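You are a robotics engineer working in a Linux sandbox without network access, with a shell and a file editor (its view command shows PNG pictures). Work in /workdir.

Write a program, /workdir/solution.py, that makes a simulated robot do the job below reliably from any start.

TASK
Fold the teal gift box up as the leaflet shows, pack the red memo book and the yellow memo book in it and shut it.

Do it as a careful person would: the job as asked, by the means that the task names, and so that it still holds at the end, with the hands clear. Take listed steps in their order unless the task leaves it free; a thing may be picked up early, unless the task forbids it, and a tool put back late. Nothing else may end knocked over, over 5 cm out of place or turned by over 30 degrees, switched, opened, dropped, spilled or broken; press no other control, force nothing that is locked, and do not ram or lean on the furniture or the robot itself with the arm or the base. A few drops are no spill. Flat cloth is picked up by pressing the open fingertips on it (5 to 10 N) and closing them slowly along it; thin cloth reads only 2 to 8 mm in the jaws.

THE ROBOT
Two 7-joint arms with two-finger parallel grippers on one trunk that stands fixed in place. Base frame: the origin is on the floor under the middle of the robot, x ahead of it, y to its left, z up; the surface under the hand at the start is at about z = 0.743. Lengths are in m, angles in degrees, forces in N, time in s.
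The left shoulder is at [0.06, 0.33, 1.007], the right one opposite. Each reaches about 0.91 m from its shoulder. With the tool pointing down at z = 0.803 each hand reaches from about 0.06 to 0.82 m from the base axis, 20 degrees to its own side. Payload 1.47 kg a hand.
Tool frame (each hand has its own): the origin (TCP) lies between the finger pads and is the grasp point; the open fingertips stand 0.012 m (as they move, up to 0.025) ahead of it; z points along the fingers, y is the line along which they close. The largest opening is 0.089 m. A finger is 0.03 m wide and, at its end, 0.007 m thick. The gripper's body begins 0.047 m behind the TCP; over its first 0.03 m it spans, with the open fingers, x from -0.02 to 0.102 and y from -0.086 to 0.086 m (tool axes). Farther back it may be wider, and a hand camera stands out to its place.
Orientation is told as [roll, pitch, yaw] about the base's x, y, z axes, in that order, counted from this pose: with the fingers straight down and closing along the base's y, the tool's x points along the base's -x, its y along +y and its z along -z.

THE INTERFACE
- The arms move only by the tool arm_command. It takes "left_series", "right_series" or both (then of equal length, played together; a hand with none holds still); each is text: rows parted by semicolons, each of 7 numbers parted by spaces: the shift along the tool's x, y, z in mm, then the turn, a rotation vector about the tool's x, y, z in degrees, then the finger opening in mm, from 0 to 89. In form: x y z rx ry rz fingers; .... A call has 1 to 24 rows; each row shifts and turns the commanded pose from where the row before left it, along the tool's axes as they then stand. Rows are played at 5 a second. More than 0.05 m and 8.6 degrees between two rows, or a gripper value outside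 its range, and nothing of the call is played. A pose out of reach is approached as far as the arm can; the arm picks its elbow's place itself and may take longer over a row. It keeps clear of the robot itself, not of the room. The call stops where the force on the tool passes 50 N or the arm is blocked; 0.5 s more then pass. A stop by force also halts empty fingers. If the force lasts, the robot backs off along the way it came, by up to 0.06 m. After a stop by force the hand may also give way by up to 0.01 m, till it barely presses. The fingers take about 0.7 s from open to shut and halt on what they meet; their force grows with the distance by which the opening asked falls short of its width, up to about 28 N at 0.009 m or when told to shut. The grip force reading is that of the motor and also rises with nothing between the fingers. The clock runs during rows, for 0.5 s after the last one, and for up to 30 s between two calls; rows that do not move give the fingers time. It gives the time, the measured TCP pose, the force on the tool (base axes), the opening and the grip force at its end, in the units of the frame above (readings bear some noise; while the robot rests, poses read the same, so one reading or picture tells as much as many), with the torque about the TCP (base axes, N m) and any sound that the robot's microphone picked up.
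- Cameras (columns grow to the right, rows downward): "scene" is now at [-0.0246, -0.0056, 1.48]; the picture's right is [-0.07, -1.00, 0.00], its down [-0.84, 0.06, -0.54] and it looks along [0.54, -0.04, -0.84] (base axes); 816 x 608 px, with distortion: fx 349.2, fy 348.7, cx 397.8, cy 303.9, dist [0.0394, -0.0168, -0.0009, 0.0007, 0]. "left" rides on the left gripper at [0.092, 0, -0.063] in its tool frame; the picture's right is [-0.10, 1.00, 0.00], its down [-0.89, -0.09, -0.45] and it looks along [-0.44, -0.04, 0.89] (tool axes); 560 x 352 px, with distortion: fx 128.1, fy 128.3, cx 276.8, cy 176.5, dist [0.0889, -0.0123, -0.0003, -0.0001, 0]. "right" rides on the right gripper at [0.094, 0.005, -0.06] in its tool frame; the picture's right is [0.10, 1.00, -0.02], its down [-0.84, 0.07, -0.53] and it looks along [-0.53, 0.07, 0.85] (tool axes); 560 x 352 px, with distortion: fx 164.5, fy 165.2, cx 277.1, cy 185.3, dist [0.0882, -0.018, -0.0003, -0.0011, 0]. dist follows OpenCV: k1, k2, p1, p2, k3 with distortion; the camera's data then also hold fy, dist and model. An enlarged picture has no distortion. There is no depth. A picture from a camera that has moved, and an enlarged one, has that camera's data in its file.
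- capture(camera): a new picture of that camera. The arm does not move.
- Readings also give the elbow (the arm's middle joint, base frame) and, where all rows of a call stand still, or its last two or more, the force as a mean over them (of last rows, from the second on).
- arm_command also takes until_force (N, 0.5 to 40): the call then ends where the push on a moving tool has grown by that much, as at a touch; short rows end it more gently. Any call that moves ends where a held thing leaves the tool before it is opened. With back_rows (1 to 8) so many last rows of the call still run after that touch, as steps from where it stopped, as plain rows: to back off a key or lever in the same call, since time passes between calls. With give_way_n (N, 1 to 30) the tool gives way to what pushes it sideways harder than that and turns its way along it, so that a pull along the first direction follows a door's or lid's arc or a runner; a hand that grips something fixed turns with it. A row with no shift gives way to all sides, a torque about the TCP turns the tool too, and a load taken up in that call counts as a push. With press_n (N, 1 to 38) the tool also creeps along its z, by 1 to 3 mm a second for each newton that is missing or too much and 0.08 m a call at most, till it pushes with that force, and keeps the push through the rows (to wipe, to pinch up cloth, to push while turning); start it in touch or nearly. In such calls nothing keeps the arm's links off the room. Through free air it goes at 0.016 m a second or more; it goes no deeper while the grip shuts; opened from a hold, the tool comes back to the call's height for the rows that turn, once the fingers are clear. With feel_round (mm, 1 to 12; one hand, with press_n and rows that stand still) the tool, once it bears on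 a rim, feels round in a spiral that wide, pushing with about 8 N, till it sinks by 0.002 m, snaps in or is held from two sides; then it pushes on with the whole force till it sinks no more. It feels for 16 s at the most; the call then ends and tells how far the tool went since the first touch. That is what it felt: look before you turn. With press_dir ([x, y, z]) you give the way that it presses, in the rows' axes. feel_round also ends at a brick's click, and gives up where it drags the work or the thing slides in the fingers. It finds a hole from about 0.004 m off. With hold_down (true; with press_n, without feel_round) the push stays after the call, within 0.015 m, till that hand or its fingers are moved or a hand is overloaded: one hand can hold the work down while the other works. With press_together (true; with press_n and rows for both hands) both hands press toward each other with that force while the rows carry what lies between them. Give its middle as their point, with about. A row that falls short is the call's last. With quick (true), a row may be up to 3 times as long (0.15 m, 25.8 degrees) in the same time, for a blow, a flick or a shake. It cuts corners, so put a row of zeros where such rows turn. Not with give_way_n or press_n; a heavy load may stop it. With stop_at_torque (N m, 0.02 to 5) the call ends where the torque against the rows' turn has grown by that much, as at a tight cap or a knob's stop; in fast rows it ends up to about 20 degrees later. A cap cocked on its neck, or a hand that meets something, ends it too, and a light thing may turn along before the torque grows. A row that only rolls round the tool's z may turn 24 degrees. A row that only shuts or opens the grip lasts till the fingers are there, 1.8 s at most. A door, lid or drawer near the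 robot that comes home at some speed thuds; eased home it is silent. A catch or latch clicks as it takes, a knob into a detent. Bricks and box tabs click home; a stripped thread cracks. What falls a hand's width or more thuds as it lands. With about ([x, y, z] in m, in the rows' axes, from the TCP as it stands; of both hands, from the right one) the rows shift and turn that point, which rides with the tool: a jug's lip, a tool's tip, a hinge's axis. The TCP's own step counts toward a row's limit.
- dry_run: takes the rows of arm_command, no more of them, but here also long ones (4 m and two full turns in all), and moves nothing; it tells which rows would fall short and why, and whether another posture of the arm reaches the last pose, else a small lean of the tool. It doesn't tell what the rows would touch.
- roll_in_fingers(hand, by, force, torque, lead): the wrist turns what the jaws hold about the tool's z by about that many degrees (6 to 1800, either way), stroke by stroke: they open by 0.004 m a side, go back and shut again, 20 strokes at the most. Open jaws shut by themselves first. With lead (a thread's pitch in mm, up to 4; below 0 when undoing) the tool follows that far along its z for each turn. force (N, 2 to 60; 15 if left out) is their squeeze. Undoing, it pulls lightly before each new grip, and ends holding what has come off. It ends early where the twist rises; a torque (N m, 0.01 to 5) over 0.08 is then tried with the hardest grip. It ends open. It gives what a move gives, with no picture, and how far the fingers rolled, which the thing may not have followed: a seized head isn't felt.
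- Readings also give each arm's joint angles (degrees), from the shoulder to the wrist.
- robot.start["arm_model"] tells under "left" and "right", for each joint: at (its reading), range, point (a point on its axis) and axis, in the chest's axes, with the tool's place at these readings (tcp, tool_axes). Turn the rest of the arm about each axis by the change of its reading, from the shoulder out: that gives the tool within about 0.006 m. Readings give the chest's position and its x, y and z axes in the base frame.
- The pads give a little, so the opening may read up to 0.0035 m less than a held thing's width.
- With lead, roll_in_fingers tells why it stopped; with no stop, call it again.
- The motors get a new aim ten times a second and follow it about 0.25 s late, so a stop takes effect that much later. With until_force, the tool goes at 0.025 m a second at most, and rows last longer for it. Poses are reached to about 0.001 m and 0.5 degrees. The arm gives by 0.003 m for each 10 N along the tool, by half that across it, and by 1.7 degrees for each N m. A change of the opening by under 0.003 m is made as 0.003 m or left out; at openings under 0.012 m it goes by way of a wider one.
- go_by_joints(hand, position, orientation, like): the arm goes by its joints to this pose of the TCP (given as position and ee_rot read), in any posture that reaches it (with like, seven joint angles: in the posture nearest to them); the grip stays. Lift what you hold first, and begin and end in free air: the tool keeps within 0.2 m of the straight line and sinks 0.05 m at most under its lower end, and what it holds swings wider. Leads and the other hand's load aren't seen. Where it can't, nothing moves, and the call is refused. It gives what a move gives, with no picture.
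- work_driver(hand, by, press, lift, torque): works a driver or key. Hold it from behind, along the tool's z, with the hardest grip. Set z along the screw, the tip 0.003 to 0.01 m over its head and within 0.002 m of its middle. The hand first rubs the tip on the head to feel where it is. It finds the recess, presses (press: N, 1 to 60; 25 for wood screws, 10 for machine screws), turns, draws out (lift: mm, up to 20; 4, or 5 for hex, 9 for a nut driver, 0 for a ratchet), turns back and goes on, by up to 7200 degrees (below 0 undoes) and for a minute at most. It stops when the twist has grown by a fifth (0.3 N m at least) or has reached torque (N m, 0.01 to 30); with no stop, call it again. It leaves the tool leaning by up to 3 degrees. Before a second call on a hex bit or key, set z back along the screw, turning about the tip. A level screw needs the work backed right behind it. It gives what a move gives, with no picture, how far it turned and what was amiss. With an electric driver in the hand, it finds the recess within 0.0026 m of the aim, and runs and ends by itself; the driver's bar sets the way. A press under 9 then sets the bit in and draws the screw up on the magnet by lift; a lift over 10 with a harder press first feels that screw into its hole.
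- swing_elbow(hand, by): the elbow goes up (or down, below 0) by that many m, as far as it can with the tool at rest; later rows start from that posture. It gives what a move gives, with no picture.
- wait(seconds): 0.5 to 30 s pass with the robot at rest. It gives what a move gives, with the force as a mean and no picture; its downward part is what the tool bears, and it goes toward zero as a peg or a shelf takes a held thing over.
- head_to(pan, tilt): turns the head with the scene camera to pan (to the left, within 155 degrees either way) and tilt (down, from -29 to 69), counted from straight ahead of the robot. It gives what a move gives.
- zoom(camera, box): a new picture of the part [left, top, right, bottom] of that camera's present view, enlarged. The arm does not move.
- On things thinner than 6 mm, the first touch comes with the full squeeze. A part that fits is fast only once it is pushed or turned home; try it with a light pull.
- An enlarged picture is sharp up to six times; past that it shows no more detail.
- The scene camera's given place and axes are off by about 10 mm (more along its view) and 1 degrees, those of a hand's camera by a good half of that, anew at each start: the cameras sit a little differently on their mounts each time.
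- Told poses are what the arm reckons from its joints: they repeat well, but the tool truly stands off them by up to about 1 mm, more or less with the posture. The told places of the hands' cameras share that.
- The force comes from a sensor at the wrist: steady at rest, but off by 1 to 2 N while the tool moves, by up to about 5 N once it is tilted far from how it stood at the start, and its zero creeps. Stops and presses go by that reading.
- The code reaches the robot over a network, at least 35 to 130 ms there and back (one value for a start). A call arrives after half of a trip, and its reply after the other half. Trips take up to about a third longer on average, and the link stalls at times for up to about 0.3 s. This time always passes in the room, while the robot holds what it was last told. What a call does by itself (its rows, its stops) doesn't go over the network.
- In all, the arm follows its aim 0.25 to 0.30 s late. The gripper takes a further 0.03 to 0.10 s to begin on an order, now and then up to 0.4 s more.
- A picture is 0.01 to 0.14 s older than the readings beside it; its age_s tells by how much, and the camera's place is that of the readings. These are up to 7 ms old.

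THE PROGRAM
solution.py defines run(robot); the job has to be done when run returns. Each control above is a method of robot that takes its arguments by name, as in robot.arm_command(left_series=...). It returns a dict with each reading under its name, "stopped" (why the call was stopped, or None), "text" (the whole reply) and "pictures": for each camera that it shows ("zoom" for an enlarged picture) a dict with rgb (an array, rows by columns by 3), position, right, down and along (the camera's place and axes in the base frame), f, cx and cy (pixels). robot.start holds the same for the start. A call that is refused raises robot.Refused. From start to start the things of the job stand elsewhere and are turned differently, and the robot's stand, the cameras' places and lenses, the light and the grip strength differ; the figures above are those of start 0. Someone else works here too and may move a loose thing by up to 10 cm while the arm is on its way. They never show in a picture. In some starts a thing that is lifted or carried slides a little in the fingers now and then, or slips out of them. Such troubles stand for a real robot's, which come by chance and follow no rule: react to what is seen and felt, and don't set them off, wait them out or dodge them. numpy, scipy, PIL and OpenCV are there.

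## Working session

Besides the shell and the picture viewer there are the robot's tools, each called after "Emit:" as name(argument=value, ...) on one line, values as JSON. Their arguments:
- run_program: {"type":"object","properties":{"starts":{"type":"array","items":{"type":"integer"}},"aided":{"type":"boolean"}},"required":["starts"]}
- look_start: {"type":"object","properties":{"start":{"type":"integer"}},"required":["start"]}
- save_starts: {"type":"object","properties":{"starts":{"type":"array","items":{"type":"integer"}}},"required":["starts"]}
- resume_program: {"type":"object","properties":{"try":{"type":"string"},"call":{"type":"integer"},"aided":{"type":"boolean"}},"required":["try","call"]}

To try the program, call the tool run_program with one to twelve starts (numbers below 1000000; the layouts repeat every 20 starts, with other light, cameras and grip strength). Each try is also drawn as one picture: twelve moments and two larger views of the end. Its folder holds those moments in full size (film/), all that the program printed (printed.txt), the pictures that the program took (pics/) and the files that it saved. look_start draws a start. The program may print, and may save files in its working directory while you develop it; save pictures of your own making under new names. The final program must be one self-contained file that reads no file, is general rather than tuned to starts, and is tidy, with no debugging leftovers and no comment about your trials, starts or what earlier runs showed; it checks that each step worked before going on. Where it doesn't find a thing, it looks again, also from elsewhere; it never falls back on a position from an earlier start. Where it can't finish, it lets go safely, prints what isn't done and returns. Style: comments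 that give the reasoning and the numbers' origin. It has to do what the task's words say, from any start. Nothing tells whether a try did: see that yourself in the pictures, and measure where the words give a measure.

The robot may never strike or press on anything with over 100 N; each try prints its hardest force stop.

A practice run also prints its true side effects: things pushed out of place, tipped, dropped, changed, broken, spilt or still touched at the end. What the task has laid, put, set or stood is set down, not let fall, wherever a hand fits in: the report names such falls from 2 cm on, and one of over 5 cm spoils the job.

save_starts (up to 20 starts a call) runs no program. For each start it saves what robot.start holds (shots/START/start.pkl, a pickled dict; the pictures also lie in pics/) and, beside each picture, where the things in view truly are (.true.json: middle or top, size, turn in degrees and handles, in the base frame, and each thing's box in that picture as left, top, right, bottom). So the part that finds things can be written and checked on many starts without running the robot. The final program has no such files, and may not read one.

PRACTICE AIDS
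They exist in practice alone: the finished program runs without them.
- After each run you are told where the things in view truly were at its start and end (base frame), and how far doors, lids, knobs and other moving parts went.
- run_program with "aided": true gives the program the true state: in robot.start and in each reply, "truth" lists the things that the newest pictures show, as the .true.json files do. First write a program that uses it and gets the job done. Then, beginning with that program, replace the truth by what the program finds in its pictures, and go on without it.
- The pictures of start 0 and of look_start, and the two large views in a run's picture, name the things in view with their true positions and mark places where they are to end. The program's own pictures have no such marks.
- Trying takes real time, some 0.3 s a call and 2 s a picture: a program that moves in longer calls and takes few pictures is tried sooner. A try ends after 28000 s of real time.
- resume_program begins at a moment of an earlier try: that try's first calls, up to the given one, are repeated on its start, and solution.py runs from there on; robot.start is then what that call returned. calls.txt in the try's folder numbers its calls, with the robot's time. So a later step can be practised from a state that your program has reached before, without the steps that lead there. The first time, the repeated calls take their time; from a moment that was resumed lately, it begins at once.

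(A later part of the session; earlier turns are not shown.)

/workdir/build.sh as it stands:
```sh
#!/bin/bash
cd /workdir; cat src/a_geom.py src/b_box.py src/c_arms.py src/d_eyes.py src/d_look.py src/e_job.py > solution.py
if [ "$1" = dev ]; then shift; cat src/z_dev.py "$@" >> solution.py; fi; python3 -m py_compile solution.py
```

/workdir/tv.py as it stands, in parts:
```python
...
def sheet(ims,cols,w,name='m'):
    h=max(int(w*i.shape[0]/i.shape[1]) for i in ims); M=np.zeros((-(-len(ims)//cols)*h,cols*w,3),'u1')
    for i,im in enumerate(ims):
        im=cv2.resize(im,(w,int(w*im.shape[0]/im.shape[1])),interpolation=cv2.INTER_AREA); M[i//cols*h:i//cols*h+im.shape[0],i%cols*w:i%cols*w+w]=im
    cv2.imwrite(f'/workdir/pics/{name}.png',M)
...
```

```bash
cd /workdir && cat src/d_eyes.py src/d_look.py src/z_dev.py
```

```text
# ---------------------------------------------------------------- seeing

GOOD_MATCH = 0.6      # share of the outline that has to be found; over the dark floor or under a board it isn't
TEAL = (0.53, 1, 1)   # the card's red, green and blue under neutral light
DARK = 20             # added before a logarithm, which would blow up the grain of dark pixels


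def mount(camera):
    """The state's keys for the six errors of a camera's told pose."""
    return [(camera, axis) for axis in range(6)]


class View:
    """An enlarged, and thus undistorted, picture."""

    def __init__(self, camera, picture, gains=1):
        self.camera = camera
        self.rgb = cv2.GaussianBlur(picture['rgb'].astype(np.float32), (0, 0), 0.7)
        axes = np.stack([picture[axis] for axis in ('right', 'down', 'along')], axis=1)
        self.told = pose(axes, np.array(picture['position']) * 1000)
        self.focal, self.centre = picture['f'], np.array([picture['cx'], picture['cy']])
        self.hidden = np.zeros(self.rgb.shape[:2], np.float32)
        self.amplify(gains)

    def amplify(self, gains):
        self.rgb *= np.float32(gains)
        # Above zero on the card, in light or shade; below it on wood and on grey.
        red, green, blue = cv2.split(self.rgb)
        self.teal = (green + blue) / 2 - 1.3 * red - 2

    def pose(self, state):
        """The camera's told pose, put right by the errors of its mount."""
        error = [state[key] for key in mount(self.camera)]
        return self.told @ shift(*error[:3]) @ turn(error[3:])

    def project(self, state, points):
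        seen = apply(inv(self.pose(state)), points)
        return seen[..., :2] / np.maximum(seen[..., 2:], 1) * self.focal + self.centre

    def rays(self, state, pixels):
        seen = np.c_[(pixels - self.centre) / self.focal, np.ones(len(pixels))]
        return unit(seen) @ self.pose(state)[:3, :3].T

    def from_above(self, state, image, frame, half, cell):
        """The image as it lies on a frame's plane; rows run along its x, columns along its y."""
        steps = np.arange(-half, half + cell / 2, cell)
        grid = np.stack(np.meshgrid(steps, steps, [0], indexing='ij'), axis=-1)[:, :, 0]
        return sample(image, self.project(state, apply(frame, grid)))


def sample(image, pixels, outside=0):
    return cv2.remap(image, pixels.astype(np.float32), None, cv2.INTER_LINEAR, borderValue=outside)


def edge_points(state, faces):
    """The edge samples in the base frame, each on the given face (1 or -1) of its panel."""
    frames = np.array(list(panel_frames(state).values()))[EDGE_PANEL]
    flat = np.c_[EDGE_POINT, faces * CARD / 2]
    return np.einsum('nij,nj->ni', frames[:, :3, :3], flat) + frames[:, :3, 3]


class Outline:
    """Where a state says that teal should end in a view, and how far off it really does.

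    The edge is looked for within reach mm of each sample.  match is the share
    of the samples that should show which have found it.
    """

    def __init__(self, state, view, reach):
        frames = np.array(list(panel_frames(state).values()))
        eye = view.pose(state)[:3, 3]
        eyes = np.einsum('kji,kj->ki', frames[:, :3, :3], eye - frames[:, :3, 3])     # as each panel sees it
        self.view, self.faces = view, np.sign(eyes[EDGE_PANEL, 2])
        points = edge_points(state, self.faces)
        distance = np.linalg.norm(points - eye, axis=1)
        self.pixels = view.project(state, points)
        self.scale = view.focal / max(np.median((points - eye) @ view.told[:3, 2]), 50)     # pixels a mm
        along = np.einsum('nij,nj->ni', frames[EDGE_PANEL, :3, :2], EDGE_NORMAL[:, ::-1] * (-1, 1))
        along = unit(view.project(state, points + along) - self.pixels)
        self.normals = along[:, ::-1] * (-1, 1) * self.faces[:, None]

        def depth(pixels):
            """How far off another panel than the sample's own shows at these pixels."""
            rays = view.rays(state, pixels) @ frames[:, :3, :3]
            far = -eyes[:, None, 2] / (rays[..., 2] + 1e-12)
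            hit = panel_at(eyes[:, None, :2] + far[..., None] * rays[..., :2])
            own = np.arange(len(frames))[:, None]
            return np.where((hit == own) & (own != EDGE_PANEL), far, np.inf).min(axis=0)

        # In front of another panel an edge shows only by its brown cut face,
        # and only if that is over a pixel wide.  Ears vanish in a rolled wall.
        toward = (eyes[EDGE_PANEL, :2] - EDGE_POINT) / distance[:, None]
        brown = EDGE_IS_CUT & ((toward * EDGE_NORMAL).sum(axis=1) * CARD * self.scale > 1.5)
        free = np.isinf(depth(self.pixels + 2.5 * self.scale * self.normals))
        covered = (depth(self.pixels) < distance - 3) | (sample(view.hidden, self.pixels[None], 1)[0] > 0)
        buried = np.array([name.endswith('ear') and state[name.split()[0] + ' inner'] > 45
                           for name in PANELS])
        self.shown = (free | brown) & ~covered & ~buried[EDGE_PANEL]

        self.off = self.nearest_ends(int(reach * self.scale + 1)) / self.scale
        self.found = self.shown & np.isfinite(self.off)
        self.hits = np.sum(1 - np.abs(self.off[self.found]) / reach)
        self.match = self.found.sum() / max(self.shown.sum(), 1)

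    def nearest_ends(self, reach):
        """How many pixels outside each sample the teal ends; infinite where it doesn't.

        An edge is blurred over up to 4 pixels each way.  It is put halfway
        between the colours on its two sides, so that a colour cast cannot shift it.
        """
        offsets = np.arange(-reach, reach + 1)
        lines = [self.pixels[:, None] + (offsets[:, None] + out) * self.normals[:, None] for out in (-4, 0, 4)]
        within, teal, beyond = (sample(self.view.teal, line, 1) for line in lines)
        teal -= np.where((within > 0) & (beyond < 0), (within + beyond) / 2, 0)
        inside, outside = teal[:, :-1], teal[:, 1:]
        ends = offsets[:-1] + inside / (inside - outside + 1e-9)
        ends = np.where((inside > 0) & (outside <= 0), ends, np.inf)
        return ends[np.arange(len(ends)), np.abs(ends).argmin(axis=1)]

    def moved(self, state):
        """By how many mm the outline of another state lies outside this one."""
        pixels = self.view.project(state, edge_points(state, self.faces))
        return ((pixels - self.pixels) * self.normals).sum(axis=1)[self.found] / self.scale


def fit(state, views, spread, reaches, kind=Outline):
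    """Gauss-Newton on the outline, one round for each of the narrowing reaches.

    spread names the free entries and how far off they may be.  Samples that
    lie more than a quarter of the reach off count less and less (Cauchy
    weights), and as neighbours err alike, four of them count as one.
    """
    prior, state, sigma = state, dict(state), np.array(list(spread.values()), float)
    for reach in reaches:
        outlines = [kind(state, view, reach) for view in views]
        off = np.concatenate([outline.off[outline.found] for outline in outlines])
        slopes = np.array([np.concatenate([outline.moved({**state, key: state[key] + 0.01})
                                           for outline in outlines]) * 100 for key in spread])
        back, change = np.array([prior[key] - state[key] for key in spread]), 0 * sigma
        for _ in range(4):
            weighted = slopes / ((reach / 4) ** 2 + (off - change @ slopes) ** 2) / 4
            change = np.linalg.solve(weighted @ slopes.T + np.diag(sigma ** -2),
                                     weighted @ off + back / sigma ** 2)
        for key, amount in zip(spread, change):
            state[key] += amount
    return state


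def track(state, view, creases):
    """The state that fits a view best, with the box's place and these creases free."""
    def refined(start, reaches):
        spread = {name: 8 if abs(start[name]) > 5 else 1 for name in creases}     # untouched ones stay flat
        return fit(start, [view], {'x': 8, 'y': 8, 'heading': 4, **spread}, reaches)

    # A fold that has failed lies too far off for the fit.  So each folded
    # crease is also swung through its range, and takes another angle where
    # that explains clearly more of the outline.
    state = refined(state, (20, 14, 10, 7, 5, 3))
    for name in [name for name in creases if state[name] > 5 or name == 'lid']:
        now = Outline(state, view, 5)
        gains = {}
        for angle in sweep(0, 130, 4):
            other = Outline({**state, name: angle}, view, 5)
            gains[angle] = other.hits - now.hits - max(0, other.shown.sum() - now.shown.sum()) / 2
        if max(gains.values()) > 3:
            state = refined({**state, name: max(gains, key=gains.get)}, (7, 5, 3))
    return refined(state, (3, 2))


def search(state, view, turns):
    """The box's rough place: its shape, cast on the table, is slid over a wide view.

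    It lies where the tint within it most exceeds that in a 24 mm ring round it.
    A colour cast adds the same to both.
    """
    cell, half = 4, 720       # takes in all that the arms can reach
    table = shift(state['x'], state['y'], state['z'])
    red, green, blue = cv2.split(np.log(view.rgb + DARK))
    seen = view.from_above(state, (green + blue) / 2 - red, table, half, cell)
    found = []
    for angle in turns:
        guess = {**state, 'heading': state['heading'] + angle}
        shape = np.zeros_like(view.teal)
        for name, frame in panel_frames(guess).items():
            corners = apply(frame, PANELS[name][1] @ np.eye(2, 3))
            cv2.fillPoly(shape, [np.rint(view.project(state, corners)).astype(np.int32)], 1)
        shape = view.from_above(state, shape, table, 320, cell)     # the blank ends 270 mm from its origin
        ring = cv2.dilate(shape, np.ones((13, 13))) - shape
        kernel = shape / (shape.sum() + 1) - ring / (ring.sum() + 1)
        merits = cv2.filter2D(seen, -1, kernel, borderType=cv2.BORDER_CONSTANT)
        _, merit, _, (column, row) = cv2.minMaxLoc(merits)
        guess.update(x=state['x'] + row * cell - half, y=state['y'] + column * cell - half)
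        found.append((merit, guess))
    return max(found, key=lambda entry: entry[0])[1]


def find_table_edge(state, view):
    """A frame on the table's front edge: the line where bright wood gives way to the dark floor.

    The contrast is capped, so that a line counts by its length and not by a few
    dark spots; the second, nearer comparison makes the peak sharp.
    """
    light = np.log(view.rgb[..., 0] + DARK)
    along = np.outer(state['y'] + sweep(-400, 400, 10), Y)
    found = []
    for heading in sweep(-15, 15, 1):
        for x in state['x'] - sweep(50, 320, 3):
            edge = level(x, 0, state['z'], heading)
            on, off = sample(light, view.project(state, apply(edge, [along + 5 * X, along - 20 * X])))
            near = sample(light, view.project(state, apply(edge, [along - 5 * X])))[0]
            found.append((np.minimum(on - off, 0.7).mean() + np.minimum(on - near, 0.2).mean(), edge))
    return max(found, key=lambda entry: entry[0])[1]


SPIRAL = 8      # a book's spiral stands out from its cover by this much


def cover_colour(view, colour):
    """How red or how yellow each pixel is."""
    red, green, blue = cv2.split(view.rgb)
    return red - np.maximum(green, blue) if colour == 'red' else np.minimum(red, green) - blue


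def cover_frame(book):
    """The middle of a book's upper cover, with x along its length."""
    return level(book['x'], book['y'], book['z'], book['heading']) @ turn(book['pitch'] * Y)


class Cover:
    """Like Outline, for the four edges of a book's cover: where its colour falls off most steeply."""

    ALONG = np.linspace(-0.4, 0.4, 12)        # short of the corners
    OUTWARD = np.repeat([X, Y, -X, -Y], len(ALONG), axis=0)
    RIM = OUTWARD / 2 + np.cross(Z, OUTWARD) * np.tile(ALONG, 4)[:, None]

    def __init__(self, book, view, reach):
        self.view, self.pixels = view, self.edges(book, view)
        along = self.edges(book, view, np.cross(Z, self.OUTWARD)) - self.pixels
        self.scale = np.linalg.norm(along, axis=1).mean()
        self.normals = unit(along)[:, ::-1] * (-1, 1)
        offsets = sweep(-reach - 1, reach + 1, 0.25)
        colour = sample(cover_colour(view, book['colour']),
                        self.pixels[:, None] + self.scale * offsets[:, None] * self.normals[:, None])
        fall = colour[:, :-8] - colour[:, 8:]     # over 2 mm
        self.off = offsets[4:-4][fall.argmax(axis=1)]
        self.found = fall.max(axis=1) > max(6, 0.1 * np.median(colour[:, 0]))     # more than grain
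        self.match = np.mean(self.found & (np.abs(self.off) < 1.5))

    def edges(self, book, view, step=0):
        rim = self.RIM * (book['length'], book['width'], 0)
        return view.project(book, apply(cover_frame(book), rim + step))

    def moved(self, book):
        return ((self.edges(book, self.view) - self.pixels) * self.normals).sum(axis=1)[self.found] / self.scale


def spot_book(state, view, colour, around):
    """A first guess at a book, as a state like that of the box.

    Wood is yellowish too, but only a cover is a frame of its colour, round a
    picture, with less of the colour both inside and outside.  Covers measure
    about 84 x 55 mm and lie 25 mm up: 9 of the board and 16 of the book.
    """
    cell, half = 3, 450
    plane = shift(around[0], around[1], state['z'] + 25)
    seen = view.from_above(state, cover_colour(view, colour), plane, half, cell)
    grid = np.stack(np.meshgrid(*[sweep(-66, 66, cell)] * 2, [0], indexing='ij'), axis=-1)[:, :, 0]
    found = []
    for heading in sweep(0, 170, 10):
        size = np.abs(apply(turn(-heading * Z), grid)[..., :2] / (42, 27)).max(axis=-1)
        zones = (size < 0.5, (size > 0.7) & (size < 0.95), (size > 1.1) & (size < 1.3))
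        inside, frame, outside = (cv2.filter2D(seen, -1, zone / zone.sum()) for zone in zones)
        merits = np.maximum(frame - inside, 0) * np.maximum(frame - outside, 0)
        _, merit, _, (column, row) = cv2.minMaxLoc(merits)
        found.append((merit, heading, *apply(plane, (row * cell - half, column * cell - half, 0))))
    _, heading, x, y, z = max(found)
    return {**state, 'colour': colour, 'x': x, 'y': y, 'z': z, 'heading': heading, 'pitch': 0,
            'length': 84, 'width': 55}


def spiral_end(book, view):
    """1 or -1: the end of the cover along which the rings make the picture flicker."""
    def flicker(end):
        rings = [[(end * (book['length'] / 2 + out), across, 0) for across in sweep(-22, 22, 1)]
                 for out in (-2, 0, 2, 4)]
        colours = sample(view.rgb, view.project(book, apply(cover_frame(book), rings)))
        return np.abs(np.diff(colours, axis=1)).mean()
    return max((1, -1), key=flicker)


class Eyes:
    """What is known of the box, the table and the books, kept up by looking."""

    def __init__(self, rig):
        self.rig = rig
        # The search is centred on the space in front of the robot, at the table's nominal height.
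        self.state = {'x': 450.0, 'y': 0.0, 'z': 743.0, 'heading': 0.0}
        self.creases = [name for name in PANELS if name != 'floor']       # those that can still move
        self.state.update({name: 0.0 for name in self.creases})
        self.whole = {camera: View(camera, picture) for camera, picture in rig.reading['pictures'].items()}
        self.gains = {camera: np.ones(3) for camera in self.whole}
        self.table_edge, self.books = None, {}

    def box(self):
        return level(*[self.state[key] for key in ('x', 'y', 'z', 'heading')])

    def expect(self, box=None, **angles):
        """What a move should have brought about; the next fit begins there."""
        if box is not None:
            self.state.update(x=box[0, 3], y=box[1, 3], heading=heading_of(box))
        self.state.update(angles)

    def view(self, camera, points=None):
        """A new picture; that of the scene camera can be cut down to some points."""
        whole = self.whole[camera]
        low, high = np.zeros(2), np.array(whole.teal.shape[::-1])
        if points is not None:
            pixels = whole.project(self.state, points)
            low, high = np.clip([pixels.min(axis=0) - 20, pixels.max(axis=0) + 20], low, high)
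        reply = self.rig.call('zoom', camera=camera, box=[int(number) for number in (*low, *high)])
        view = View(camera, reply['pictures']['zoom'], self.gains[camera])
        if camera == 'scene':
            for hand in self.rig.hands.values():
                self.mark_hidden(view, hand)
        return view

    def mark_hidden(self, view, hand):
        """Cover a hand with balls in its tool frame: the fingers, the body, the camera and the rear block."""
        balls = [(0, side * (hand.width() / 2 + y), z, radius) for side in (1, -1)
                 for y, z, radius in ((3, 12, 20), (8, -12, 22), (18, -38, 26))]
        balls += [(0, 0, z, 54) for z in sweep(-80, -280, 25)]
        balls += [(92, 0, -63, 25), (70, 0, -85, 16), (-70, 0, -110, 36)]
        for *centre, radius in balls:
            centre = apply(hand.pose(), centre)
            size = radius * view.focal / apply(inv(view.told), centre)[2]
            cv2.circle(view.hidden, view.project(self.state, centre).astype(int).tolist(), int(size), 1, -1)

    def box_view(self):
        return self.view('scene', edge_points({**self.state, 'lid': 0}, 0 * EDGE_PANEL))

    def table_view(self):
        """The part of the table from which the right hand can fetch a book."""
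        return self.view('scene', [(x, y, self.state['z']) for x in (280, 800) for y in (-440, 320)])

    def balance(self, state, view):
        """Take the colour cast out of this view and the camera's later ones, with the card as the sample.

        The creases lie well within the blank, so a rough place is enough.
        """
        pixels = view.project(state, edge_points(state, 0 * EDGE_PANEL)[~EDGE_IS_CUT])
        colours = [colour for colour in sample(view.rgb, pixels[None])[0] if colour.all()]
        if colours:
            card, before = np.median(colours, axis=0), self.gains[view.camera]
            # What needs more than a factor of two isn't the card.
            self.gains[view.camera] = np.clip(before * TEAL * card[1] / card, 0.5, 2)
            view.amplify(self.gains[view.camera] / before)

    def find_blank(self):
        """Find the flat blank, turning the head if need be; gives the picture that shows it."""
        self.state.update({key: 0.0 for camera in self.whole for key in mount(camera)})
        for pan in (None, 0, 30, -30):
            if pan is not None:
                self.rig.call('head_to', pan=pan, tilt=55)
                reply = self.rig.call('capture', camera='scene')
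                self.whole['scene'] = View('scene', reply['pictures']['scene'])
            view = self.view('scene')
            state = search(self.state, view, sweep(-180, 175))
            self.balance(state, view)
            state = fit(state, [view], {'x': 20, 'y': 20, 'z': 10, 'heading': 5}, (12, 8, 5, 4))
            if Outline(state, view, 4).match > GOOD_MATCH:
                self.state = state
                return view
        raise Trouble('the flat box was not found')

    def calibrate(self, views, wide, z_spread):
        """Fit the blank's place and the cameras' mounts to all views at once.

        The spreads are the stated errors: 10 mm (more along the view) and 1
        degree for the scene camera, a good half of that for a hand's.
        """
        spread = {'x': 30, 'y': 30, 'z': z_spread, 'heading': 3}
        for camera in self.whole:
            errors = np.array([10, 10, 15, 1, 1, 1]) * (1 if camera == 'scene' else 0.6)
            spread.update(zip(mount(camera), errors))
        state = fit(self.state, views, spread, (60, 45, 30, 20, 12, 8, 5, 3, 2, 2))
        check(min(Outline(state, view, 3).match for view in views) > GOOD_MATCH,
              'the cameras disagree about the box')
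        self.state, self.table_edge = state, find_table_edge(state, wide)

    def look(self):
        """Bring the box's state up to date.  If it fits poorly, the box may have been moved: search anew."""
        for _ in range(2):
            view = self.box_view()
            state = track(self.state, view, self.creases)
            if Outline(state, view, 2).match < 0.8:
                self.state = search(self.state, self.view('scene'), sweep(-60, 60))
                view = self.box_view()
                state = max(state, track(self.state, view, self.creases),
                            key=lambda guess: Outline(guess, view, 2).hits)
            if Outline(state, view, 2).match > GOOD_MATCH:
                self.state = state
                return
        raise Trouble('the box cannot be made out')

    def see_book(self, colour, view):
        """The book, if about two of its four edges show in this view."""
        book = spot_book(self.state, view, colour, (540, -60))        # the middle of table_view
        book = fit(book, [view], {'x': 5, 'y': 5, 'heading': 8, 'length': 5, 'width': 4}, (7, 5, 3), Cover)
        if Cover(book, view, 4).match < 0.45:
            return None
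        self.books[colour] = book
        return book

    def room(self, frame, points):
        """How near these points of a frame come to the middle of a book that is still to be packed."""
        return min([np.linalg.norm(apply(frame, points)[:, :2] - (book['x'], book['y']), axis=1).min()
                    for book in self.books.values()], default=np.inf)




# ================================================================ practice overlay
import pickle, sys, traceback
np.set_printoptions(precision=1, suppress=True, linewidth=200)
TN = {'front': 'front wall', 'back': 'back wall', 'lid': 'lid', 'tuck': 'tuck flap'}
AB = {'front': 'F', 'back': 'B', 'lid': 'LID', 'tuck': 'TK'}
for _n in ('left', 'right'):
    for _a, _b, _c in (('front ear', 'front ear', 'FE'), ('back ear', 'back ear', 'BE'), ('outer', 'outer wall', 'O'), ('ridge', 'wall top', 'T'), ('inner', 'inner wall', 'I'), ('wing', 'lid wing', 'W')):
        TN[f'{_n} {_a}'] = f'{_n} {_b}'; AB[f'{_n} {_a}'] = _n[0].upper() + _c
class D:
    truth = {}; fresh = set(); calls = []; views = []; lines = []; n = 0; marks = []
def log(*a): D.lines.append('[%d] ' % D.n + ' '.join(map(str, a)))
_call = Rig.call
def call(self, control, **k):
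    D.n += 1; c0 = self.clicks; r = _call(self, control, **k)
    D.fresh = {t['name'] for t in r.get('truth') or []}; D.truth.update({t['name']: t for t in r.get('truth') or []})
    where = ['%s:%d' % (f.name, f.lineno) for f in traceback.extract_stack()[-8:-1] if f.name in vars(Job)][-2:]
    D.calls.append(dict(n=D.n, control=control, args=k, where=where, true=true_state(), **{a: b for a, b in r.items() if a not in ('pictures', 'truth')}))
    if r.get('stopped') and 'as much as' not in r['stopped'] and 'held thing' not in r['stopped']: log('STOP', where, r['stopped'][:90])
    if control != 'zoom':
        for l in r['text'].split('\n'):
            if l.startswith('heard') or 'out of reach' in l: log(where, l[:220])
    return r
Rig.call = call
def true_state():
    s = {k: D.truth['teal gift box ' + v]['now'] for k, v in TN.items() if 'teal gift box ' + v in D.fresh}
    if 'teal gift box' in D.fresh:
        b = D.truth['teal gift box']; s.update(x=b['centre'][0] * 1000, y=b['centre'][1] * 1000, heading=(b['yaw'] + 270) % 360 - 180)
    return s
def show(s): return ' '.join('%s=%.0f' % (AB[k], s[k]) for k in AB if abs(s.get(k, 0)) > 1.4) + (' | %.0f %.0f %.1f' % (s['x'], s['y'], s['heading']) if 'x' in s else '')
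_view = Eyes.view
def view(self, camera, *a, **k):
    v = _view(self, camera, *a, **k)
    D.views.append(dict(n=D.n, camera=camera, where=D.calls[-1]['where'], state=dict(self.state), true=true_state(), truth={k: D.truth[k] for k in D.truth if 'book' in k or k == 'teal gift box'}, hidden=cv2.imencode('.png', v.hidden.astype('u1'))[1], hands={s: (h.pose(), h.width()) for s, h in self.rig.hands.items()}, told=v.told, f=v.focal, centre=v.centre))
    return v
Eyes.view = view
_look = Eyes.look
def look(self):
    n = len(D.views); _look(self); t = true_state(); s = self.state; D.views[-1]['after'] = dict(s)
    bad = ' '.join('%s %.0f/%.0f' % (AB.get(k, k), s[k], t[k]) for k in t if abs(s[k] - t[k]) > (2.6 if k in 'xy' else 5) and (k in self.creases or k not in AB))
    if bad or len(D.views) > n + 1: log('  look', len(D.views) - n, bad)
Eyes.look = look
_check = check
def check(fine, why):
    f = sys._getframe(1); L = f.f_locals
    if 'under the book' in why or 'where it was put' in why or 'came down' in why:
        b = L['book']; t = D.truth.get(b['colour'] + ' memo book'); v = L.get('view') or L['views'][-1]
        log('  book', why[:16], 'match %.2f %.2f' % (Cover(b, v, 4).match, Outline(L['self'].eyes.state, v, 2).match), 'err', apply(cover_frame(b), (b['spiral'] * 4, 0, -8)) - np.array(t['centre']) * 1000, 'pitch %.0f/%.0f' % (b['pitch'], t['tilt']), 'w %.1f/%.0f' % (b['width'], t['size'][0] * 1000), L.get('lean', ''))
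    _check(fine, why)
def trouble(self, *a):
    Exception.__init__(self, *a); c = D.calls[-1]; log('TROUBLE', c['where'], a[0][:110], show(true_state()))
Trouble.__init__ = trouble
def saved(job):
    e = job.eyes
    return pickle.dumps(dict(job={k: v for k, v in vars(job).items() if k not in ('rig', 'hands', 'eyes')}, eyes={k: v for k, v in vars(e).items() if k not in ('rig', 'whole')},
        whole={k: (v.told, v.focal, v.centre, v.teal.shape) for k, v in e.whole.items()}, hands={s: (h.aim, h.opening) for s, h in job.hands.items()}, reading={k: v for k, v in job.rig.reading.items() if k not in ('pictures', 'truth')}, n=D.n))
def restored(robot, blob):
    d = pickle.loads(blob); job = Job.__new__(Job); rig = job.rig = Rig.__new__(Rig); rig.robot, rig.reading, rig.clicks = robot, d['reading'], 0
    job.hands = rig.hands = {s: Hand(rig, s) for s in SIDE}
    for s, h in job.hands.items(): h.aim, h.opening = d['hands'][s]
    e = job.eyes = Eyes.__new__(Eyes); e.rig = rig; vars(e).update(d['eyes']); vars(job).update(d['job']); D.n = d['n']
    e.whole = {k: View(k, dict(rgb=np.zeros((*sh, 3)), right=T[:3, 0], down=T[:3, 1], along=T[:3, 2], position=T[:3, 3] / 1000, f=f, cx=c[0], cy=c[1])) for k, (T, f, c, sh) in d['whole'].items()}
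    return job
BLOB = None; FIRST = 0; LAST = 99; EXTRA = None
def run(robot):
    job = restored(robot, BLOB) if BLOB else Job(robot)
    try:
        for i, (f, *a) in enumerate(job.steps()):
            if isinstance(f, str): f, *a = a
            if not FIRST <= i <= LAST: continue
            D.marks.append((i, D.n, saved(job))); job.attempt(f, *a)
            log(i, f.__name__, *a, '|', show({k: v for k, v in job.eyes.state.items() if k in job.eyes.creases or k not in AB}), 't=%.0f' % job.rig.reading['clock'])
            if i == 0: log('  true', show(true_state()), 'z %.1f' % job.eyes.state['z'], D.truth.get('teal gift box', {}).get('foot_top_z'), 'place', job.place[:2, 3], heading_of(job.place).round())
        if EXTRA: EXTRA(job)
        log('END', show(true_state()))
    except Trouble as e: job.eyes.box_view()
    except Exception: log(traceback.format_exc())
    open('log.txt', 'w').write('\n'.join(D.lines) + '\n'); pickle.dump(dict(calls=D.calls, views=D.views, marks=D.marks), open('log.pkl', 'wb'))
    print(D.lines[-1][:100])
```

```bash
cd /workdir && cat tv.py | head -60; python3 -c "
import cv2,glob,numpy as np
from tv import sheet
fs=['000_scene','003_zoom','004_zoom','006_zoom','023_zoom','034_zoom','045_zoom','056_zoom']
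ims=[cv2.imread('runs/083_start900011/pics/%s.png'%f)[...,::-1] for f in fs]
sheet(ims,4,400)
"
```

```text
import pickle,json,glob,time,sys
exec(''.join(open('/workdir/src/'+f).read() for f in ('a_geom.py','b_box.py','c_arms.py','d_eyes.py')))
np.set_printoptions(precision=1,suppress=True,linewidth=200)
def blank(**k):
    s={n:0. for n in PANELS if n!='floor'}; s.update({key:0. for c in ('scene','left','right') for key in mount(c)}); s.update(k); return s
def shot(s):
    c=dict(pickle.load(open(f'/workdir/shots/{s}/start.pkl','rb'))['pictures']['scene'])
    K=np.array([[c['f'],0,c['cx']],[0,c['fy'],c['cy']],[0,0,1]]); N=K.copy(); N[1,1]=c['f']
    c['rgb']=cv2.undistort(c['rgb'],K,np.array(c['dist']),None,N)
    return View('scene',c),{t['name']:t for f in glob.glob(f'/workdir/shots/{s}/pics/*.true.json') for t in json.load(open(f))['things']}
def draw(state,view,reach=2,k=1):
    im=cv2.resize(np.ascontiguousarray((view.rgb*(1-.4*view.hidden[...,None]*[1,1,0]))[...,::-1]).astype('u1'),None,fx=k,fy=k); o=Outline(state,view,reach)
    for p,s,f in zip(o.pixels,o.shown,o.found):
        if s: cv2.circle(im,tuple(np.rint(((p+.5)*k-.5)*8).astype(int).tolist()),12,(0,255,255) if f else (0,0,255),-1,cv2.LINE_AA,3)
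    return im
def sheet(ims,cols,w,name='m'):
    h=max(int(w*i.shape[0]/i.shape[1]) for i in ims); M=np.zeros((-(-len(ims)//cols)*h,cols*w,3),'u1')
    for i,im in enumerate(ims):
        im=cv2.resize(im,(w,int(w*im.shape[0]/im.shape[1])),interpolation=cv2.INTER_AREA); M[i//cols*h:i//cols*h+im.shape[0],i%cols*w:i%cols*w+w]=im
    cv2.imwrite(f'/workdir/pics/{name}.png',M)
exec(open('/workdir/src/d_look.py').read())
AB={'front':'F','back':'B','lid':'LID','tuck':'TK'}
for n in ('left','right'):
    for a,c in (('front ear','FE'),('back ear','BE'),('outer','O'),('ridge','T'),('inner','I'),('wing','W')): AB[f'{n} {a}']=n[0].upper()+c
def load(run):
    d=sorted(glob.glob('/workdir/runs/'+run+'*'))[0]; V=pickle.load(open(d+'/log.pkl','rb'))['views']
    fs=sorted(glob.glob(d+'/pics/*zoom.png'),key=lambda f:int(f.split('/')[-1].split('_')[0]))[-len(V):]
    for v,f in zip(V,fs): v['file']=f
    return V
def mk(m):
    T=m['told']; v=View(m['camera'],dict(rgb=cv2.imread(m['file'])[:,:,::-1],right=T[:3,0],down=T[:3,1],along=T[:3,2],position=T[:3,3]/1000,f=m['f'],cx=m['centre'][0],cy=m['centre'][1]))
    v.hidden=cv2.imdecode(m['hidden'],0).astype('f4'); return v
```

```bash
cd /workdir && cat res.py sm.py lg.py reach.py mc.py; cat arm.py
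```

```text
# res.py RUN STEP [LAST] [extra.py]: build a dev solution that resumes at that step; prints try and call
import sys,glob,pickle,subprocess
d=sorted(glob.glob('/workdir/runs/'+sys.argv[1]+'*'))[0]; i,n,b=[m for m in pickle.load(open(d+'/log.pkl','rb'))['marks'] if m[0]==int(sys.argv[2])][0]
open('/tmp/res.py','w').write('BLOB = %r\nFIRST = %d\nLAST = %s\n'%(b,i,sys.argv[3] if len(sys.argv)>3 else 99))
subprocess.run(['/workdir/build.sh','dev','/tmp/res.py']+sys.argv[4:]); print(d.split('/')[-1],n,open(d+'/calls.txt').read().split('\n')[n-1:n+1])
# sm.py RUN [all]: short logs
import sys,glob,re
for d in sorted(glob.glob('/workdir/runs/'+sys.argv[1]+'*')):
    print('==',d.split('/')[-1]); L=open(d+'/log.txt').read().strip().split('\n'); last={}; out=''
    for l in L:
        m=re.match(r'\[(\d+)\] (\d+) \w+[^|]*\| ([^|]*)\| (.*)',l)
        if m:
            now=dict(x.split('=') for x in m[3].split()); out+=' <%s>'%m[2]+''.join(' %s=%s'%(k,v) for k,v in now.items() if abs(int(v)-int(last.get(k,0)))>8); last=now
            if m[2] in('1','12','18'): out+=' @'+m[4]
        elif 'heard: click' in l and 'roll_side' in l: out+=' c'*l.count('click')
        elif ' true ' in l: out+=' '+re.sub(r'\s+',' ',l[l.index(' z '):])
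        elif ' book ' in l and ' match ' in l:
            w=re.search(r'match (\S+) (\S+) err \[(.*)\] pitch (\S+)/(\S+)',l); e=[float(x) for x in w[3].split()]
            out+=' b' if float(w[1])>.55 and max(map(abs,e[:2]))<3 and abs(abs(float(w[4]))-float(w[5]))<4 else '\n'+re.sub(r'\s+',' ',l)
        elif ' END ' in l: out+=' END'
        else: out+='\n'+re.sub(r'\s+',' ',l)[:230]
    print(out)
import sys,glob,pickle,numpy as np
# lg.py run first last [keys]
np.set_printoptions(precision=0,suppress=True,linewidth=200)
d=sorted(glob.glob('/workdir/runs/'+sys.argv[1]+'*'))[0]; L=pickle.load(open(d+'/log.pkl','rb'))
AB={'front':'F','back':'B','lid':'LID','tuck':'TK'}
for n in ('left','right'):
    for a,c in (('front ear','FE'),('back ear','BE'),('outer','O'),('ridge','T'),('inner','I'),('wing','W')): AB[f'{n} {a}']=n[0].upper()+c
keys=sys.argv[4].split(',') if len(sys.argv)>4 else list(AB.values())
f=lambda v:','.join('%.0f'%x for x in v)
for c in L['calls']:
    if int(sys.argv[2])<=c['n']<=int(sys.argv[3]) and c['control']!='zoom':
        t=c['true']; print(c['n'],c['where'][-1],' '.join('%s=%.0f'%(AB[k],t[k]) for k in AB if k in t and AB[k] in keys and abs(t[k])>1.4),'|',f([t.get(k,0) for k in ('x','y','heading')]),'L',f(c['left_wrist_force']),'R',f(c['right_wrist_force']),'w %.1f %.1f'%(c['left_gripper_width']*1e3,c['right_gripper_width']*1e3) if 'w' in keys else '',f(c['left_joint angles'])+' / '+f(c['right_joint angles']) if 'q' in keys else '',(c['stopped'] or '')[11:60])
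# reach.py [layouts]: runs the job with perfect vision and an IK model; prints steps that come near limits
import sys; import arm; from tv import *
exec(open('/workdir/src/e_job.py').read())
LAY=pickle.load(open('layouts.pkl','rb')); S=pickle.load(open('/workdir/shots/12/start.pkl','rb')); ARM={'left':arm.L,'right':arm.R}
import traceback
class R:
    start=S; Refused=KeyError
    def __init__(s): s.r={k:v for k,v in S.items() if k!='pictures'}; s.q={h:np.array([0,-25,-23,129,-10,74,-138.]) for h in ARM}; s.log={}
    def sync(s):
        for h in job.hands.values():
            s.r[h.name+'_position']=h.aim[:3,3]/1000; s.r[h.name+'_ee_rot']=Rotation.from_matrix((h.aim@DOWN)[:3,:3]).as_euler('xyz',degrees=True); s.r[h.name+'_gripper_width']=(h.opening+(8 if 40<h.opening<50 else 2))/1000
    def arm_command(s,**k): s.sync(); return {**s.r,'text':'','stopped':'as much as was asked' if 'until_force' in k else None}
    def wait(s,seconds): return {**s.r,'text':'heard: click'}
    def swing_elbow(s,**k): return {**s.r,'text':''}
    def go_by_joints(s,hand,position,orientation,like):
        s.r[hand+'_position']=position; s.r[hand+'_ee_rot']=orientation; return {**s.r,'text':'','stopped':None}
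_s=Hand.series
def series(h,rows):
    w=[f.name for f in traceback.extract_stack() if f.name in vars(Job)]; w=w[0]+('.'+w[-1] if len(w)>1 else '')
    for T,_ in rows[2::3]+rows[-1:]:
        q,e=ARM[h.name].ik(T,r.q[h.name],10,12)
        if e<.02 and q[3]>28: r.q[h.name]=q
        bad=('far%.0f '%(e*300) if e>.01 else '')+('q4 ' if not 48<q[3]<172 else '')+('q7 ' if abs(q[6])>185 else '')+('q5 ' if abs(q[4])>180 else '')
        if bad: r.log[(h.name[0].upper(),w)]=bad
    return _s(h,rows)
Hand.series=series; Hand.is_wound_up=lambda s:False; Job.has_book=lambda s:True; S['right_joint angles']=[0]*7
class Outline:
    def __init__(s,*a): s.match=1
check=lambda f,w:None; fit=lambda s,*a:s; spiral_end=lambda *a:1
class Cover(Cover):
    def __init__(s,*a): s.match=1
for n in map(int,sys.argv[1:] or range(20)):
    r=R(); job=Job(r); e=job.eyes; L=LAY[n]; e.expect(L['box'],z=L['box'][2,3]); e.table_edge=L['edge']; e.books=dict(L['books']); e.look=lambda:None; e.view=lambda *a:None; e.see_book=lambda c,v:L['books'][c]
    for h in job.hands.values(): h.aim=job.aside(h)[0]
    job.place=job.work_place(); pl=[]
    for f,*a in job.steps()[1:]:
        try: f(*a)
        except Trouble as x: print('  trouble',x)
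        p='%.0f,%.0f,%.0f'%(e.state['x'],e.state['y'],e.state['heading'])
        if p not in pl: pl.append(p)
    print(n,' > '.join(pl),'|',*['%s %s:%s'%(*k,v) for k,v in r.log.items()])
# reach.py [layouts]: runs the job with perfect vision and an IK model; prints steps that come near limits
import sys; import arm; from tv import *
exec(open('/workdir/src/e_job.py').read())
LAY=pickle.load(open('layouts.pkl','rb')); S=pickle.load(open('/workdir/shots/12/start.pkl','rb')); ARM={'left':arm.L,'right':arm.R}
import traceback
class R:
    start=S; Refused=KeyError
    def __init__(s): s.r={k:v for k,v in S.items() if k!='pictures'}; s.q={h:np.array([0,-25,-23,129,-10,74,-138.]) for h in ARM}; s.log={}
    def sync(s):
        for h in job.hands.values():
            s.r[h.name+'_position']=h.aim[:3,3]/1000; s.r[h.name+'_ee_rot']=Rotation.from_matrix((h.aim@DOWN)[:3,:3]).as_euler('xyz',degrees=True); s.r[h.name+'_gripper_width']=(h.opening+(8 if 40<h.opening<50 else 2))/1000
    def arm_command(s,**k): s.sync(); return {**s.r,'text':'','stopped':'as much as was asked' if 'until_force' in k else None}
    def wait(s,seconds): return {**s.r,'text':'heard: click'}
    def swing_elbow(s,**k): return {**s.r,'text':''}
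    def go_by_joints(s,hand,position,orientation,like):
        s.r[hand+'_position']=position; s.r[hand+'_ee_rot']=orientation; return {**s.r,'text':'','stopped':None}
_s=Hand.series
def series(h,rows):
    w=[f.name for f in traceback.extract_stack() if f.name in vars(Job)]; w=w[0]+('.'+w[-1] if len(w)>1 else '')
    d=[np.linalg.norm(h.from_shoulder(apply(T,-WRIST*Z))) for T,_ in rows]
    r.log.setdefault((h.name[0].upper(),w),[]).extend([min(d),max(d)])
    return _s(h,rows)
Hand.series=series; Hand.is_wound_up=lambda s:False; Job.has_book=lambda s:True; S['right_joint angles']=[0]*7
class Outline:
    def __init__(s,*a): s.match=1
check=lambda f,w:None; fit=lambda s,*a:s; spiral_end=lambda *a:1
class Cover(Cover):
    def __init__(s,*a): s.match=1

import collections
rng=np.random.default_rng(1); bad=collections.Counter(); N=int(sys.argv[1]); fails=0
for n in range(N):
    L=LAY[n%20]
    if n>=20:
        E=level(rng.uniform(185,295) if rng.random()<.85 else rng.uniform(295,460),0,L['edge'][2,3],rng.uniform(-7,7))
        M=E@shift(y=rng.uniform(10,295)-(inv(L['edge'])@L['box'])[1,3])@inv(L['edge'])
        L=dict(edge=E,box=M@L['box'],books={c:{**k,'x':(M@cover_frame(k))[0,3],'y':(M@cover_frame(k))[1,3],'heading':rng.uniform(0,180)} for c,k in L['books'].items()})
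    r=R(); job=Job(r); e=job.eyes; e.expect(L['box'],z=L['box'][2,3]); e.table_edge=L['edge']; e.books=dict(L['books']); e.look=lambda:None; e.view=lambda *a:None; e.see_book=lambda c,v:L['books'][c]
    e.balance=e.find_blank=e.calibrate=lambda *a,**k:None; z=e.state['z']
    try:
        job.survey(); e.state['z']=z
        for f,*a in job.steps()[1:]: f(*a)
    except Trouble as x: print('  trouble',x)
    out=['%s %s:%.0f'%(*k,min(v)) for k,v in r.log.items() if min(v)<170]+['%s %s:%.0f'%(*k,max(v)) for k,v in r.log.items() if max(v)>715]
    if n<20: print('%d:%.0f-%.0f'%(n,min(map(min,r.log.values())),max(map(max,r.log.values()))),end=' ')
    if out:
        fails+=1; bad.update(o.split(':')[0] for o in out)
        if fails<12: print('\n',n,'edge %.0f %.0f box %.0f %.0f %.0f'%(L['edge'][0,3],heading_of(L['edge']),*L['box'][:2,3],heading_of(L['box'])),*out,end='')
print('\n',fails,N,bad)
import pickle, numpy as np
exec(open('/workdir/src/lib0.py').read().split('class Bot')[0])
S=pickle.load(open('/workdir/shots/12/start.pkl','rb'))
class Arm:
    def __init__(a,h):
        m=S['arm_model'][h]; a.h=h; a.q0=np.array(m['at']); a.rng=np.array(m['range']); a.P=np.array(m['point'])*1000+[0,0,1007]; a.A=np.array(m['axis'])
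        a.T0=pose(np.array(m['tool_axes']).T,np.array(m['tcp'])*1000+[0,0,1007]); a.s=1 if h=='left' else -1
    def fk(a,q):
        T=np.eye(4); P=[];A=[]
        for i in range(7):
            P.append(T[:3,:3]@a.P[i]+T[:3,3]); A.append(T[:3,:3]@a.A[i]); T=T@about(a.P[i],a.A[i],q[i]-a.q0[i])
        return T@a.T0,np.array(P),np.array(A)
    def swivel(a,P):
        d=unit(P[4]-P[0]); e=P[3]-P[0]; up=unit(Z-d*d[2]); sd=np.cross(up,d)*a.s
        return np.degrees(np.arctan2(e@sd,e@up))
    def ik(a,T,q,sw=25,it=30):
        q=q.copy()
        for k in range(it):
            F,P,A=a.fk(q)
            e=np.r_[(T[:3,3]-F[:3,3])/300,Rot.from_matrix(T[:3,:3]@F[:3,:3].T).as_rotvec(),np.radians(sw-a.swivel(P))*.3]
            if np.abs(e).max()<1e-3: break
            J=np.zeros((7,7)); J[:3]=np.cross(A,F[:3,3]-P).T/300; J[3:6]=A.T
            d=unit(P[4]-P[0]); ev=P[3]-P[0]; ev=ev-d*(ev@d); t=-a.s*np.cross(d,ev)/(ev@ev)
            J[6,:3]=np.cross(A[:3],P[3]-P[:3])@t*.3
            dq=J.T@np.linalg.solve(J@J.T+1e-4*np.eye(7),e); q+=np.degrees(dq*min(1,.3/np.abs(dq).max()))
        return q,np.abs(e[:6]).max()
    def reach(a,T,sw=25,q=None,n=10):
        q=a.q0 if q is None else q; F=a.fk(q)[0]; sa,sb=swing(F[:3,:3],a.h),swing(T[:3,:3],a.h)
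        for t in np.arange(1,n+1)/n: q,e=a.ik(pose(unswing(sa+(sb-sa)*t),F[:3,3]*(1-t)+T[:3,3]*t),q,sw,6 if t<1 else 40)
        return q,e
L,R=Arm('left'),Arm('right')
if __name__=='__main__':
    np.set_printoptions(precision=0,suppress=True,linewidth=200)
    for a,q in ((L,L.q0),(R,R.q0),(R,[174.0,-22.6,-129.2,142.4,32.8,-13.8,-172.9]),(R,[175.4,-60,-101,108.6,-81.7,99.4,-87.8]),(L,[70.7,-30.6,-42.1,126.4,-20.4,78.1,-142.7]),(R,[65.8,-13.6,-35.7,116.3,-8.2,75.1,-146.9])): print(a.swivel(a.fk(np.array(q))[1]))
    for x,y in ((400,100),(450,100),(520,100),(450,200)):
      for a in (R,L):
        o=[]
        for out,fr in ((0,0),(0,20),(15,10),(15,20),(30,0),(30,20)):
            T=shift(x,y+a.s*70,735+60)@pose(rot(X,-a.s*out))@hand([0,0,0],180,fr,180)
            o.append(' '.join(str(a.reach(T,sw)[0][5:]) for sw in (10,)))
        print(x,y,a.h,*o)
```

View /workdir/pics/m.png

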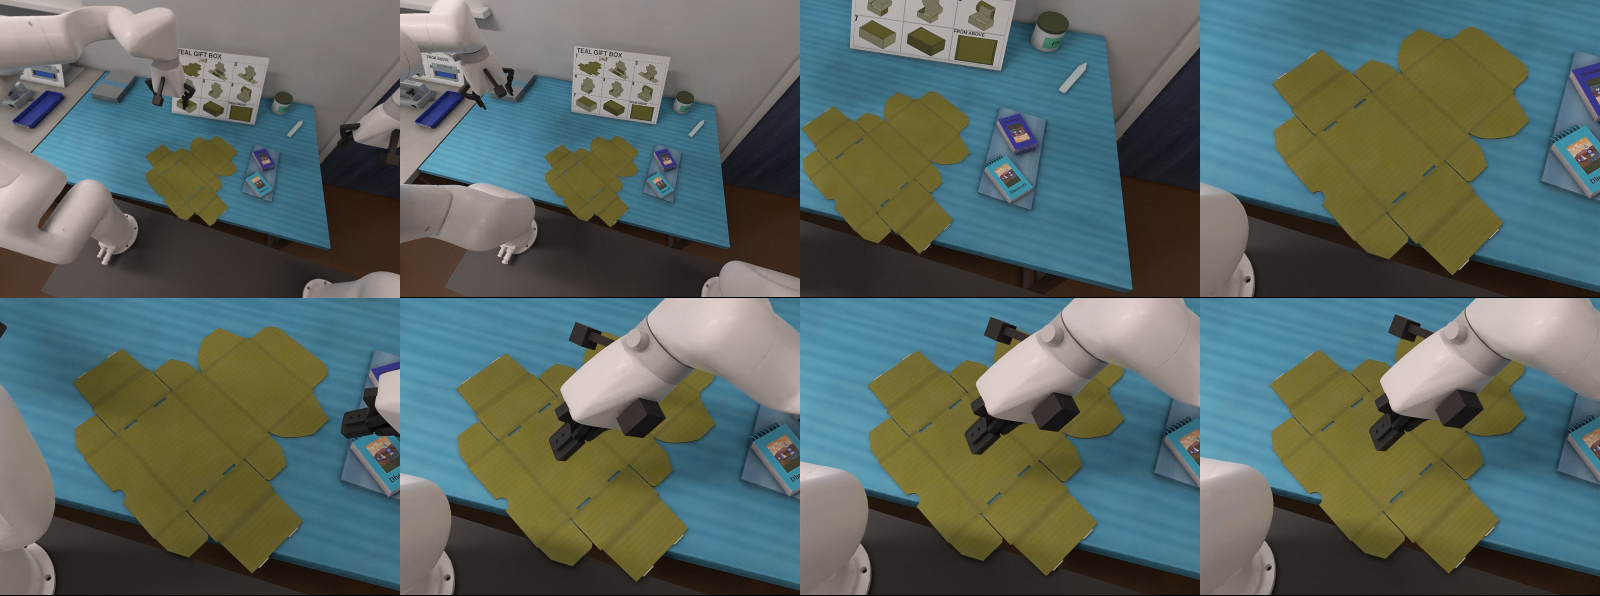

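```bash
cd /workdir && echo "LAST = 1" > /tmp/l1.py && ./build.sh dev /tmp/l1.py
```

```text
(no output)
```

Emit:
run_program(starts=[900011], aided=true)

```text
start 900011: the program ran to its end; ended at 125 s after 52 calls; force stops 0; side effects: gift box front is still touched; gift box left inner is still touched; picture: runs/084_start900011/film.png
truly, at the start (base frame, m): teal gift box middle [0.306, 0.186, 0.747], turned -120.0 degrees; red memo book middle [0.483, -0.111, 0.764], turned 125.0 degrees; teal gift box inside top [0.31, 0.184, 0.748], turned -120.0 degrees; yellow memo book middle [0.369, -0.1, 0.764], turned -43.0 degrees; teal gift box left back ear middle [0.426, 0.235, 0.747], turned to 0.0 degrees (shut 90.0, open 0.0); teal gift box left lid wing middle [0.495, 0.187, 0.747], turned to 0.0 degrees (shut 90.0, open 0.0); teal gift box left wall top middle [0.375, 0.308, 0.747], turned to 0.0 degrees (shut 90.0, open 0.0); teal gift box left inner wall middle [0.39, 0.335, 0.747], turned to 0.0 degrees (shut 90.0, open 0.0); teal gift box left outer wall middle [0.36, 0.282, 0.747], turned to -0.0 degrees (shut 90.0, open 0.0); teal gift box back wall middle [0.377, 0.146, 0.747], turned to -0.0 degrees (shut 90.0, open 0.0); teal gift box lid middle [0.448, 0.106, 0.747], turned to -0.0 degrees (shut 90.0, open 0.0); teal gift box left front ear middle [0.286, 0.315, 0.747], turned to -0.0 degrees (shut 90.0, open 0.0); teal gift box tuck flap middle [0.515, 0.068, 0.747], turned to -0.0 degrees (shut 90.0, open 0.0); stock board middle [0.438, -0.111, 0.751], turned 86.0 degrees; teal gift box front wall middle [0.235, 0.227, 0.747], turned to 0.0 degrees (shut 90.0, open 0.0); gift box leaflet middle [0.759,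 0.171, 0.879], turned -84.0 degrees
truly, at the end (base frame, m): teal gift box middle [0.246, 0.317, 0.747], turned -89.0 degrees; red memo book middle [0.483, -0.111, 0.764], turned 125.0 degrees; teal gift box inside top [0.25, 0.317, 0.748], turned -89.0 degrees; yellow memo book middle [0.369, -0.1, 0.764], turned -43.0 degrees; teal gift box left inner wall middle [0.243, 0.488, 0.747], turned to 0.2 degrees (shut 90.0, open 0.0); teal gift box left wall top middle [0.243, 0.457, 0.747], turned to 0.0 degrees (shut 90.0, open 0.0); teal gift box left outer wall middle [0.244, 0.427, 0.747], turned to -0.3 degrees (shut 90.0, open 0.0); teal gift box left front ear middle [0.164, 0.418, 0.747], turned to 0.6 degrees (shut 90.0, open 0.0); teal gift box left back ear middle [0.324, 0.42, 0.747], turned to 0.0 degrees (shut 90.0, open 0.0); teal gift box right front ear middle [0.167, 0.214, 0.746], turned to 0.0 degrees (shut 90.0, open 0.0); teal gift box front wall middle [0.164, 0.316, 0.747], turned to -1.5 degrees (shut 90.0, open 0.0); teal gift box back wall middle [0.328, 0.318, 0.747], turned to -0.1 degrees (shut 90.0, open 0.0); teal gift box left lid wing middle [0.409, 0.413, 0.747], turned to 0.0 degrees (shut 90.0, open 0.0); teal gift box right outer wall middle [0.247, 0.208, 0.747], turned to 0.1 degrees (shut 90.0, open 0.0); teal gift box right wall top middle [0.248, 0.177, 0.747], turned to -0.0 degrees (shut 90.0, open 0.0); teal gift box right inner wall middle [0.248, 0.147, 0.747], turned to 0.2 degrees (shut 90.0, open 0.0)
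truly, parts that move: teal gift box left back ear turns from 90 (shut) to 0 (open) degrees: 0 at the start, 0 to 0 on the way, 0 at the end; teal gift box left lid wing turns from 90 (shut) to 0 (open) degrees: 0 at the start, 0 to 0 on the way, 0 at the end; teal gift box left wall top turns from 90 (shut) to 0 (open) degrees: 0 at the start, -0.1 to 0.2 on the way, 0 at the end; teal gift box left inner wall turns from 90 (shut) to 0 (open) degrees: 0 at the start, 0 to 0.3 on the way, 0.2 at the end; teal gift box left outer wall turns from 90 (shut) to 0 (open) degrees: -0 at the start, -0.6 to -0 on the way, -0.3 at the end; teal gift box back wall turns from 90 (shut) to 0 (open) degrees: -0 at the start, -0.1 to -0 on the way, -0.1 at the end; teal gift box lid turns from 90 (shut) to 0 (open) degrees: -0 at the start, -0 to 0.1 on the way, 0.1 at the end; teal gift box left front ear turns from 90 (shut) to 0 (open) degrees: -0 at the start, -0 to 0.6 on the way, 0.6 at the end
[51] TROUBLE ['put_back:1071', 'drag:1099'] the arm stopped: out of reach F=-2 | 246 317 1.0
```

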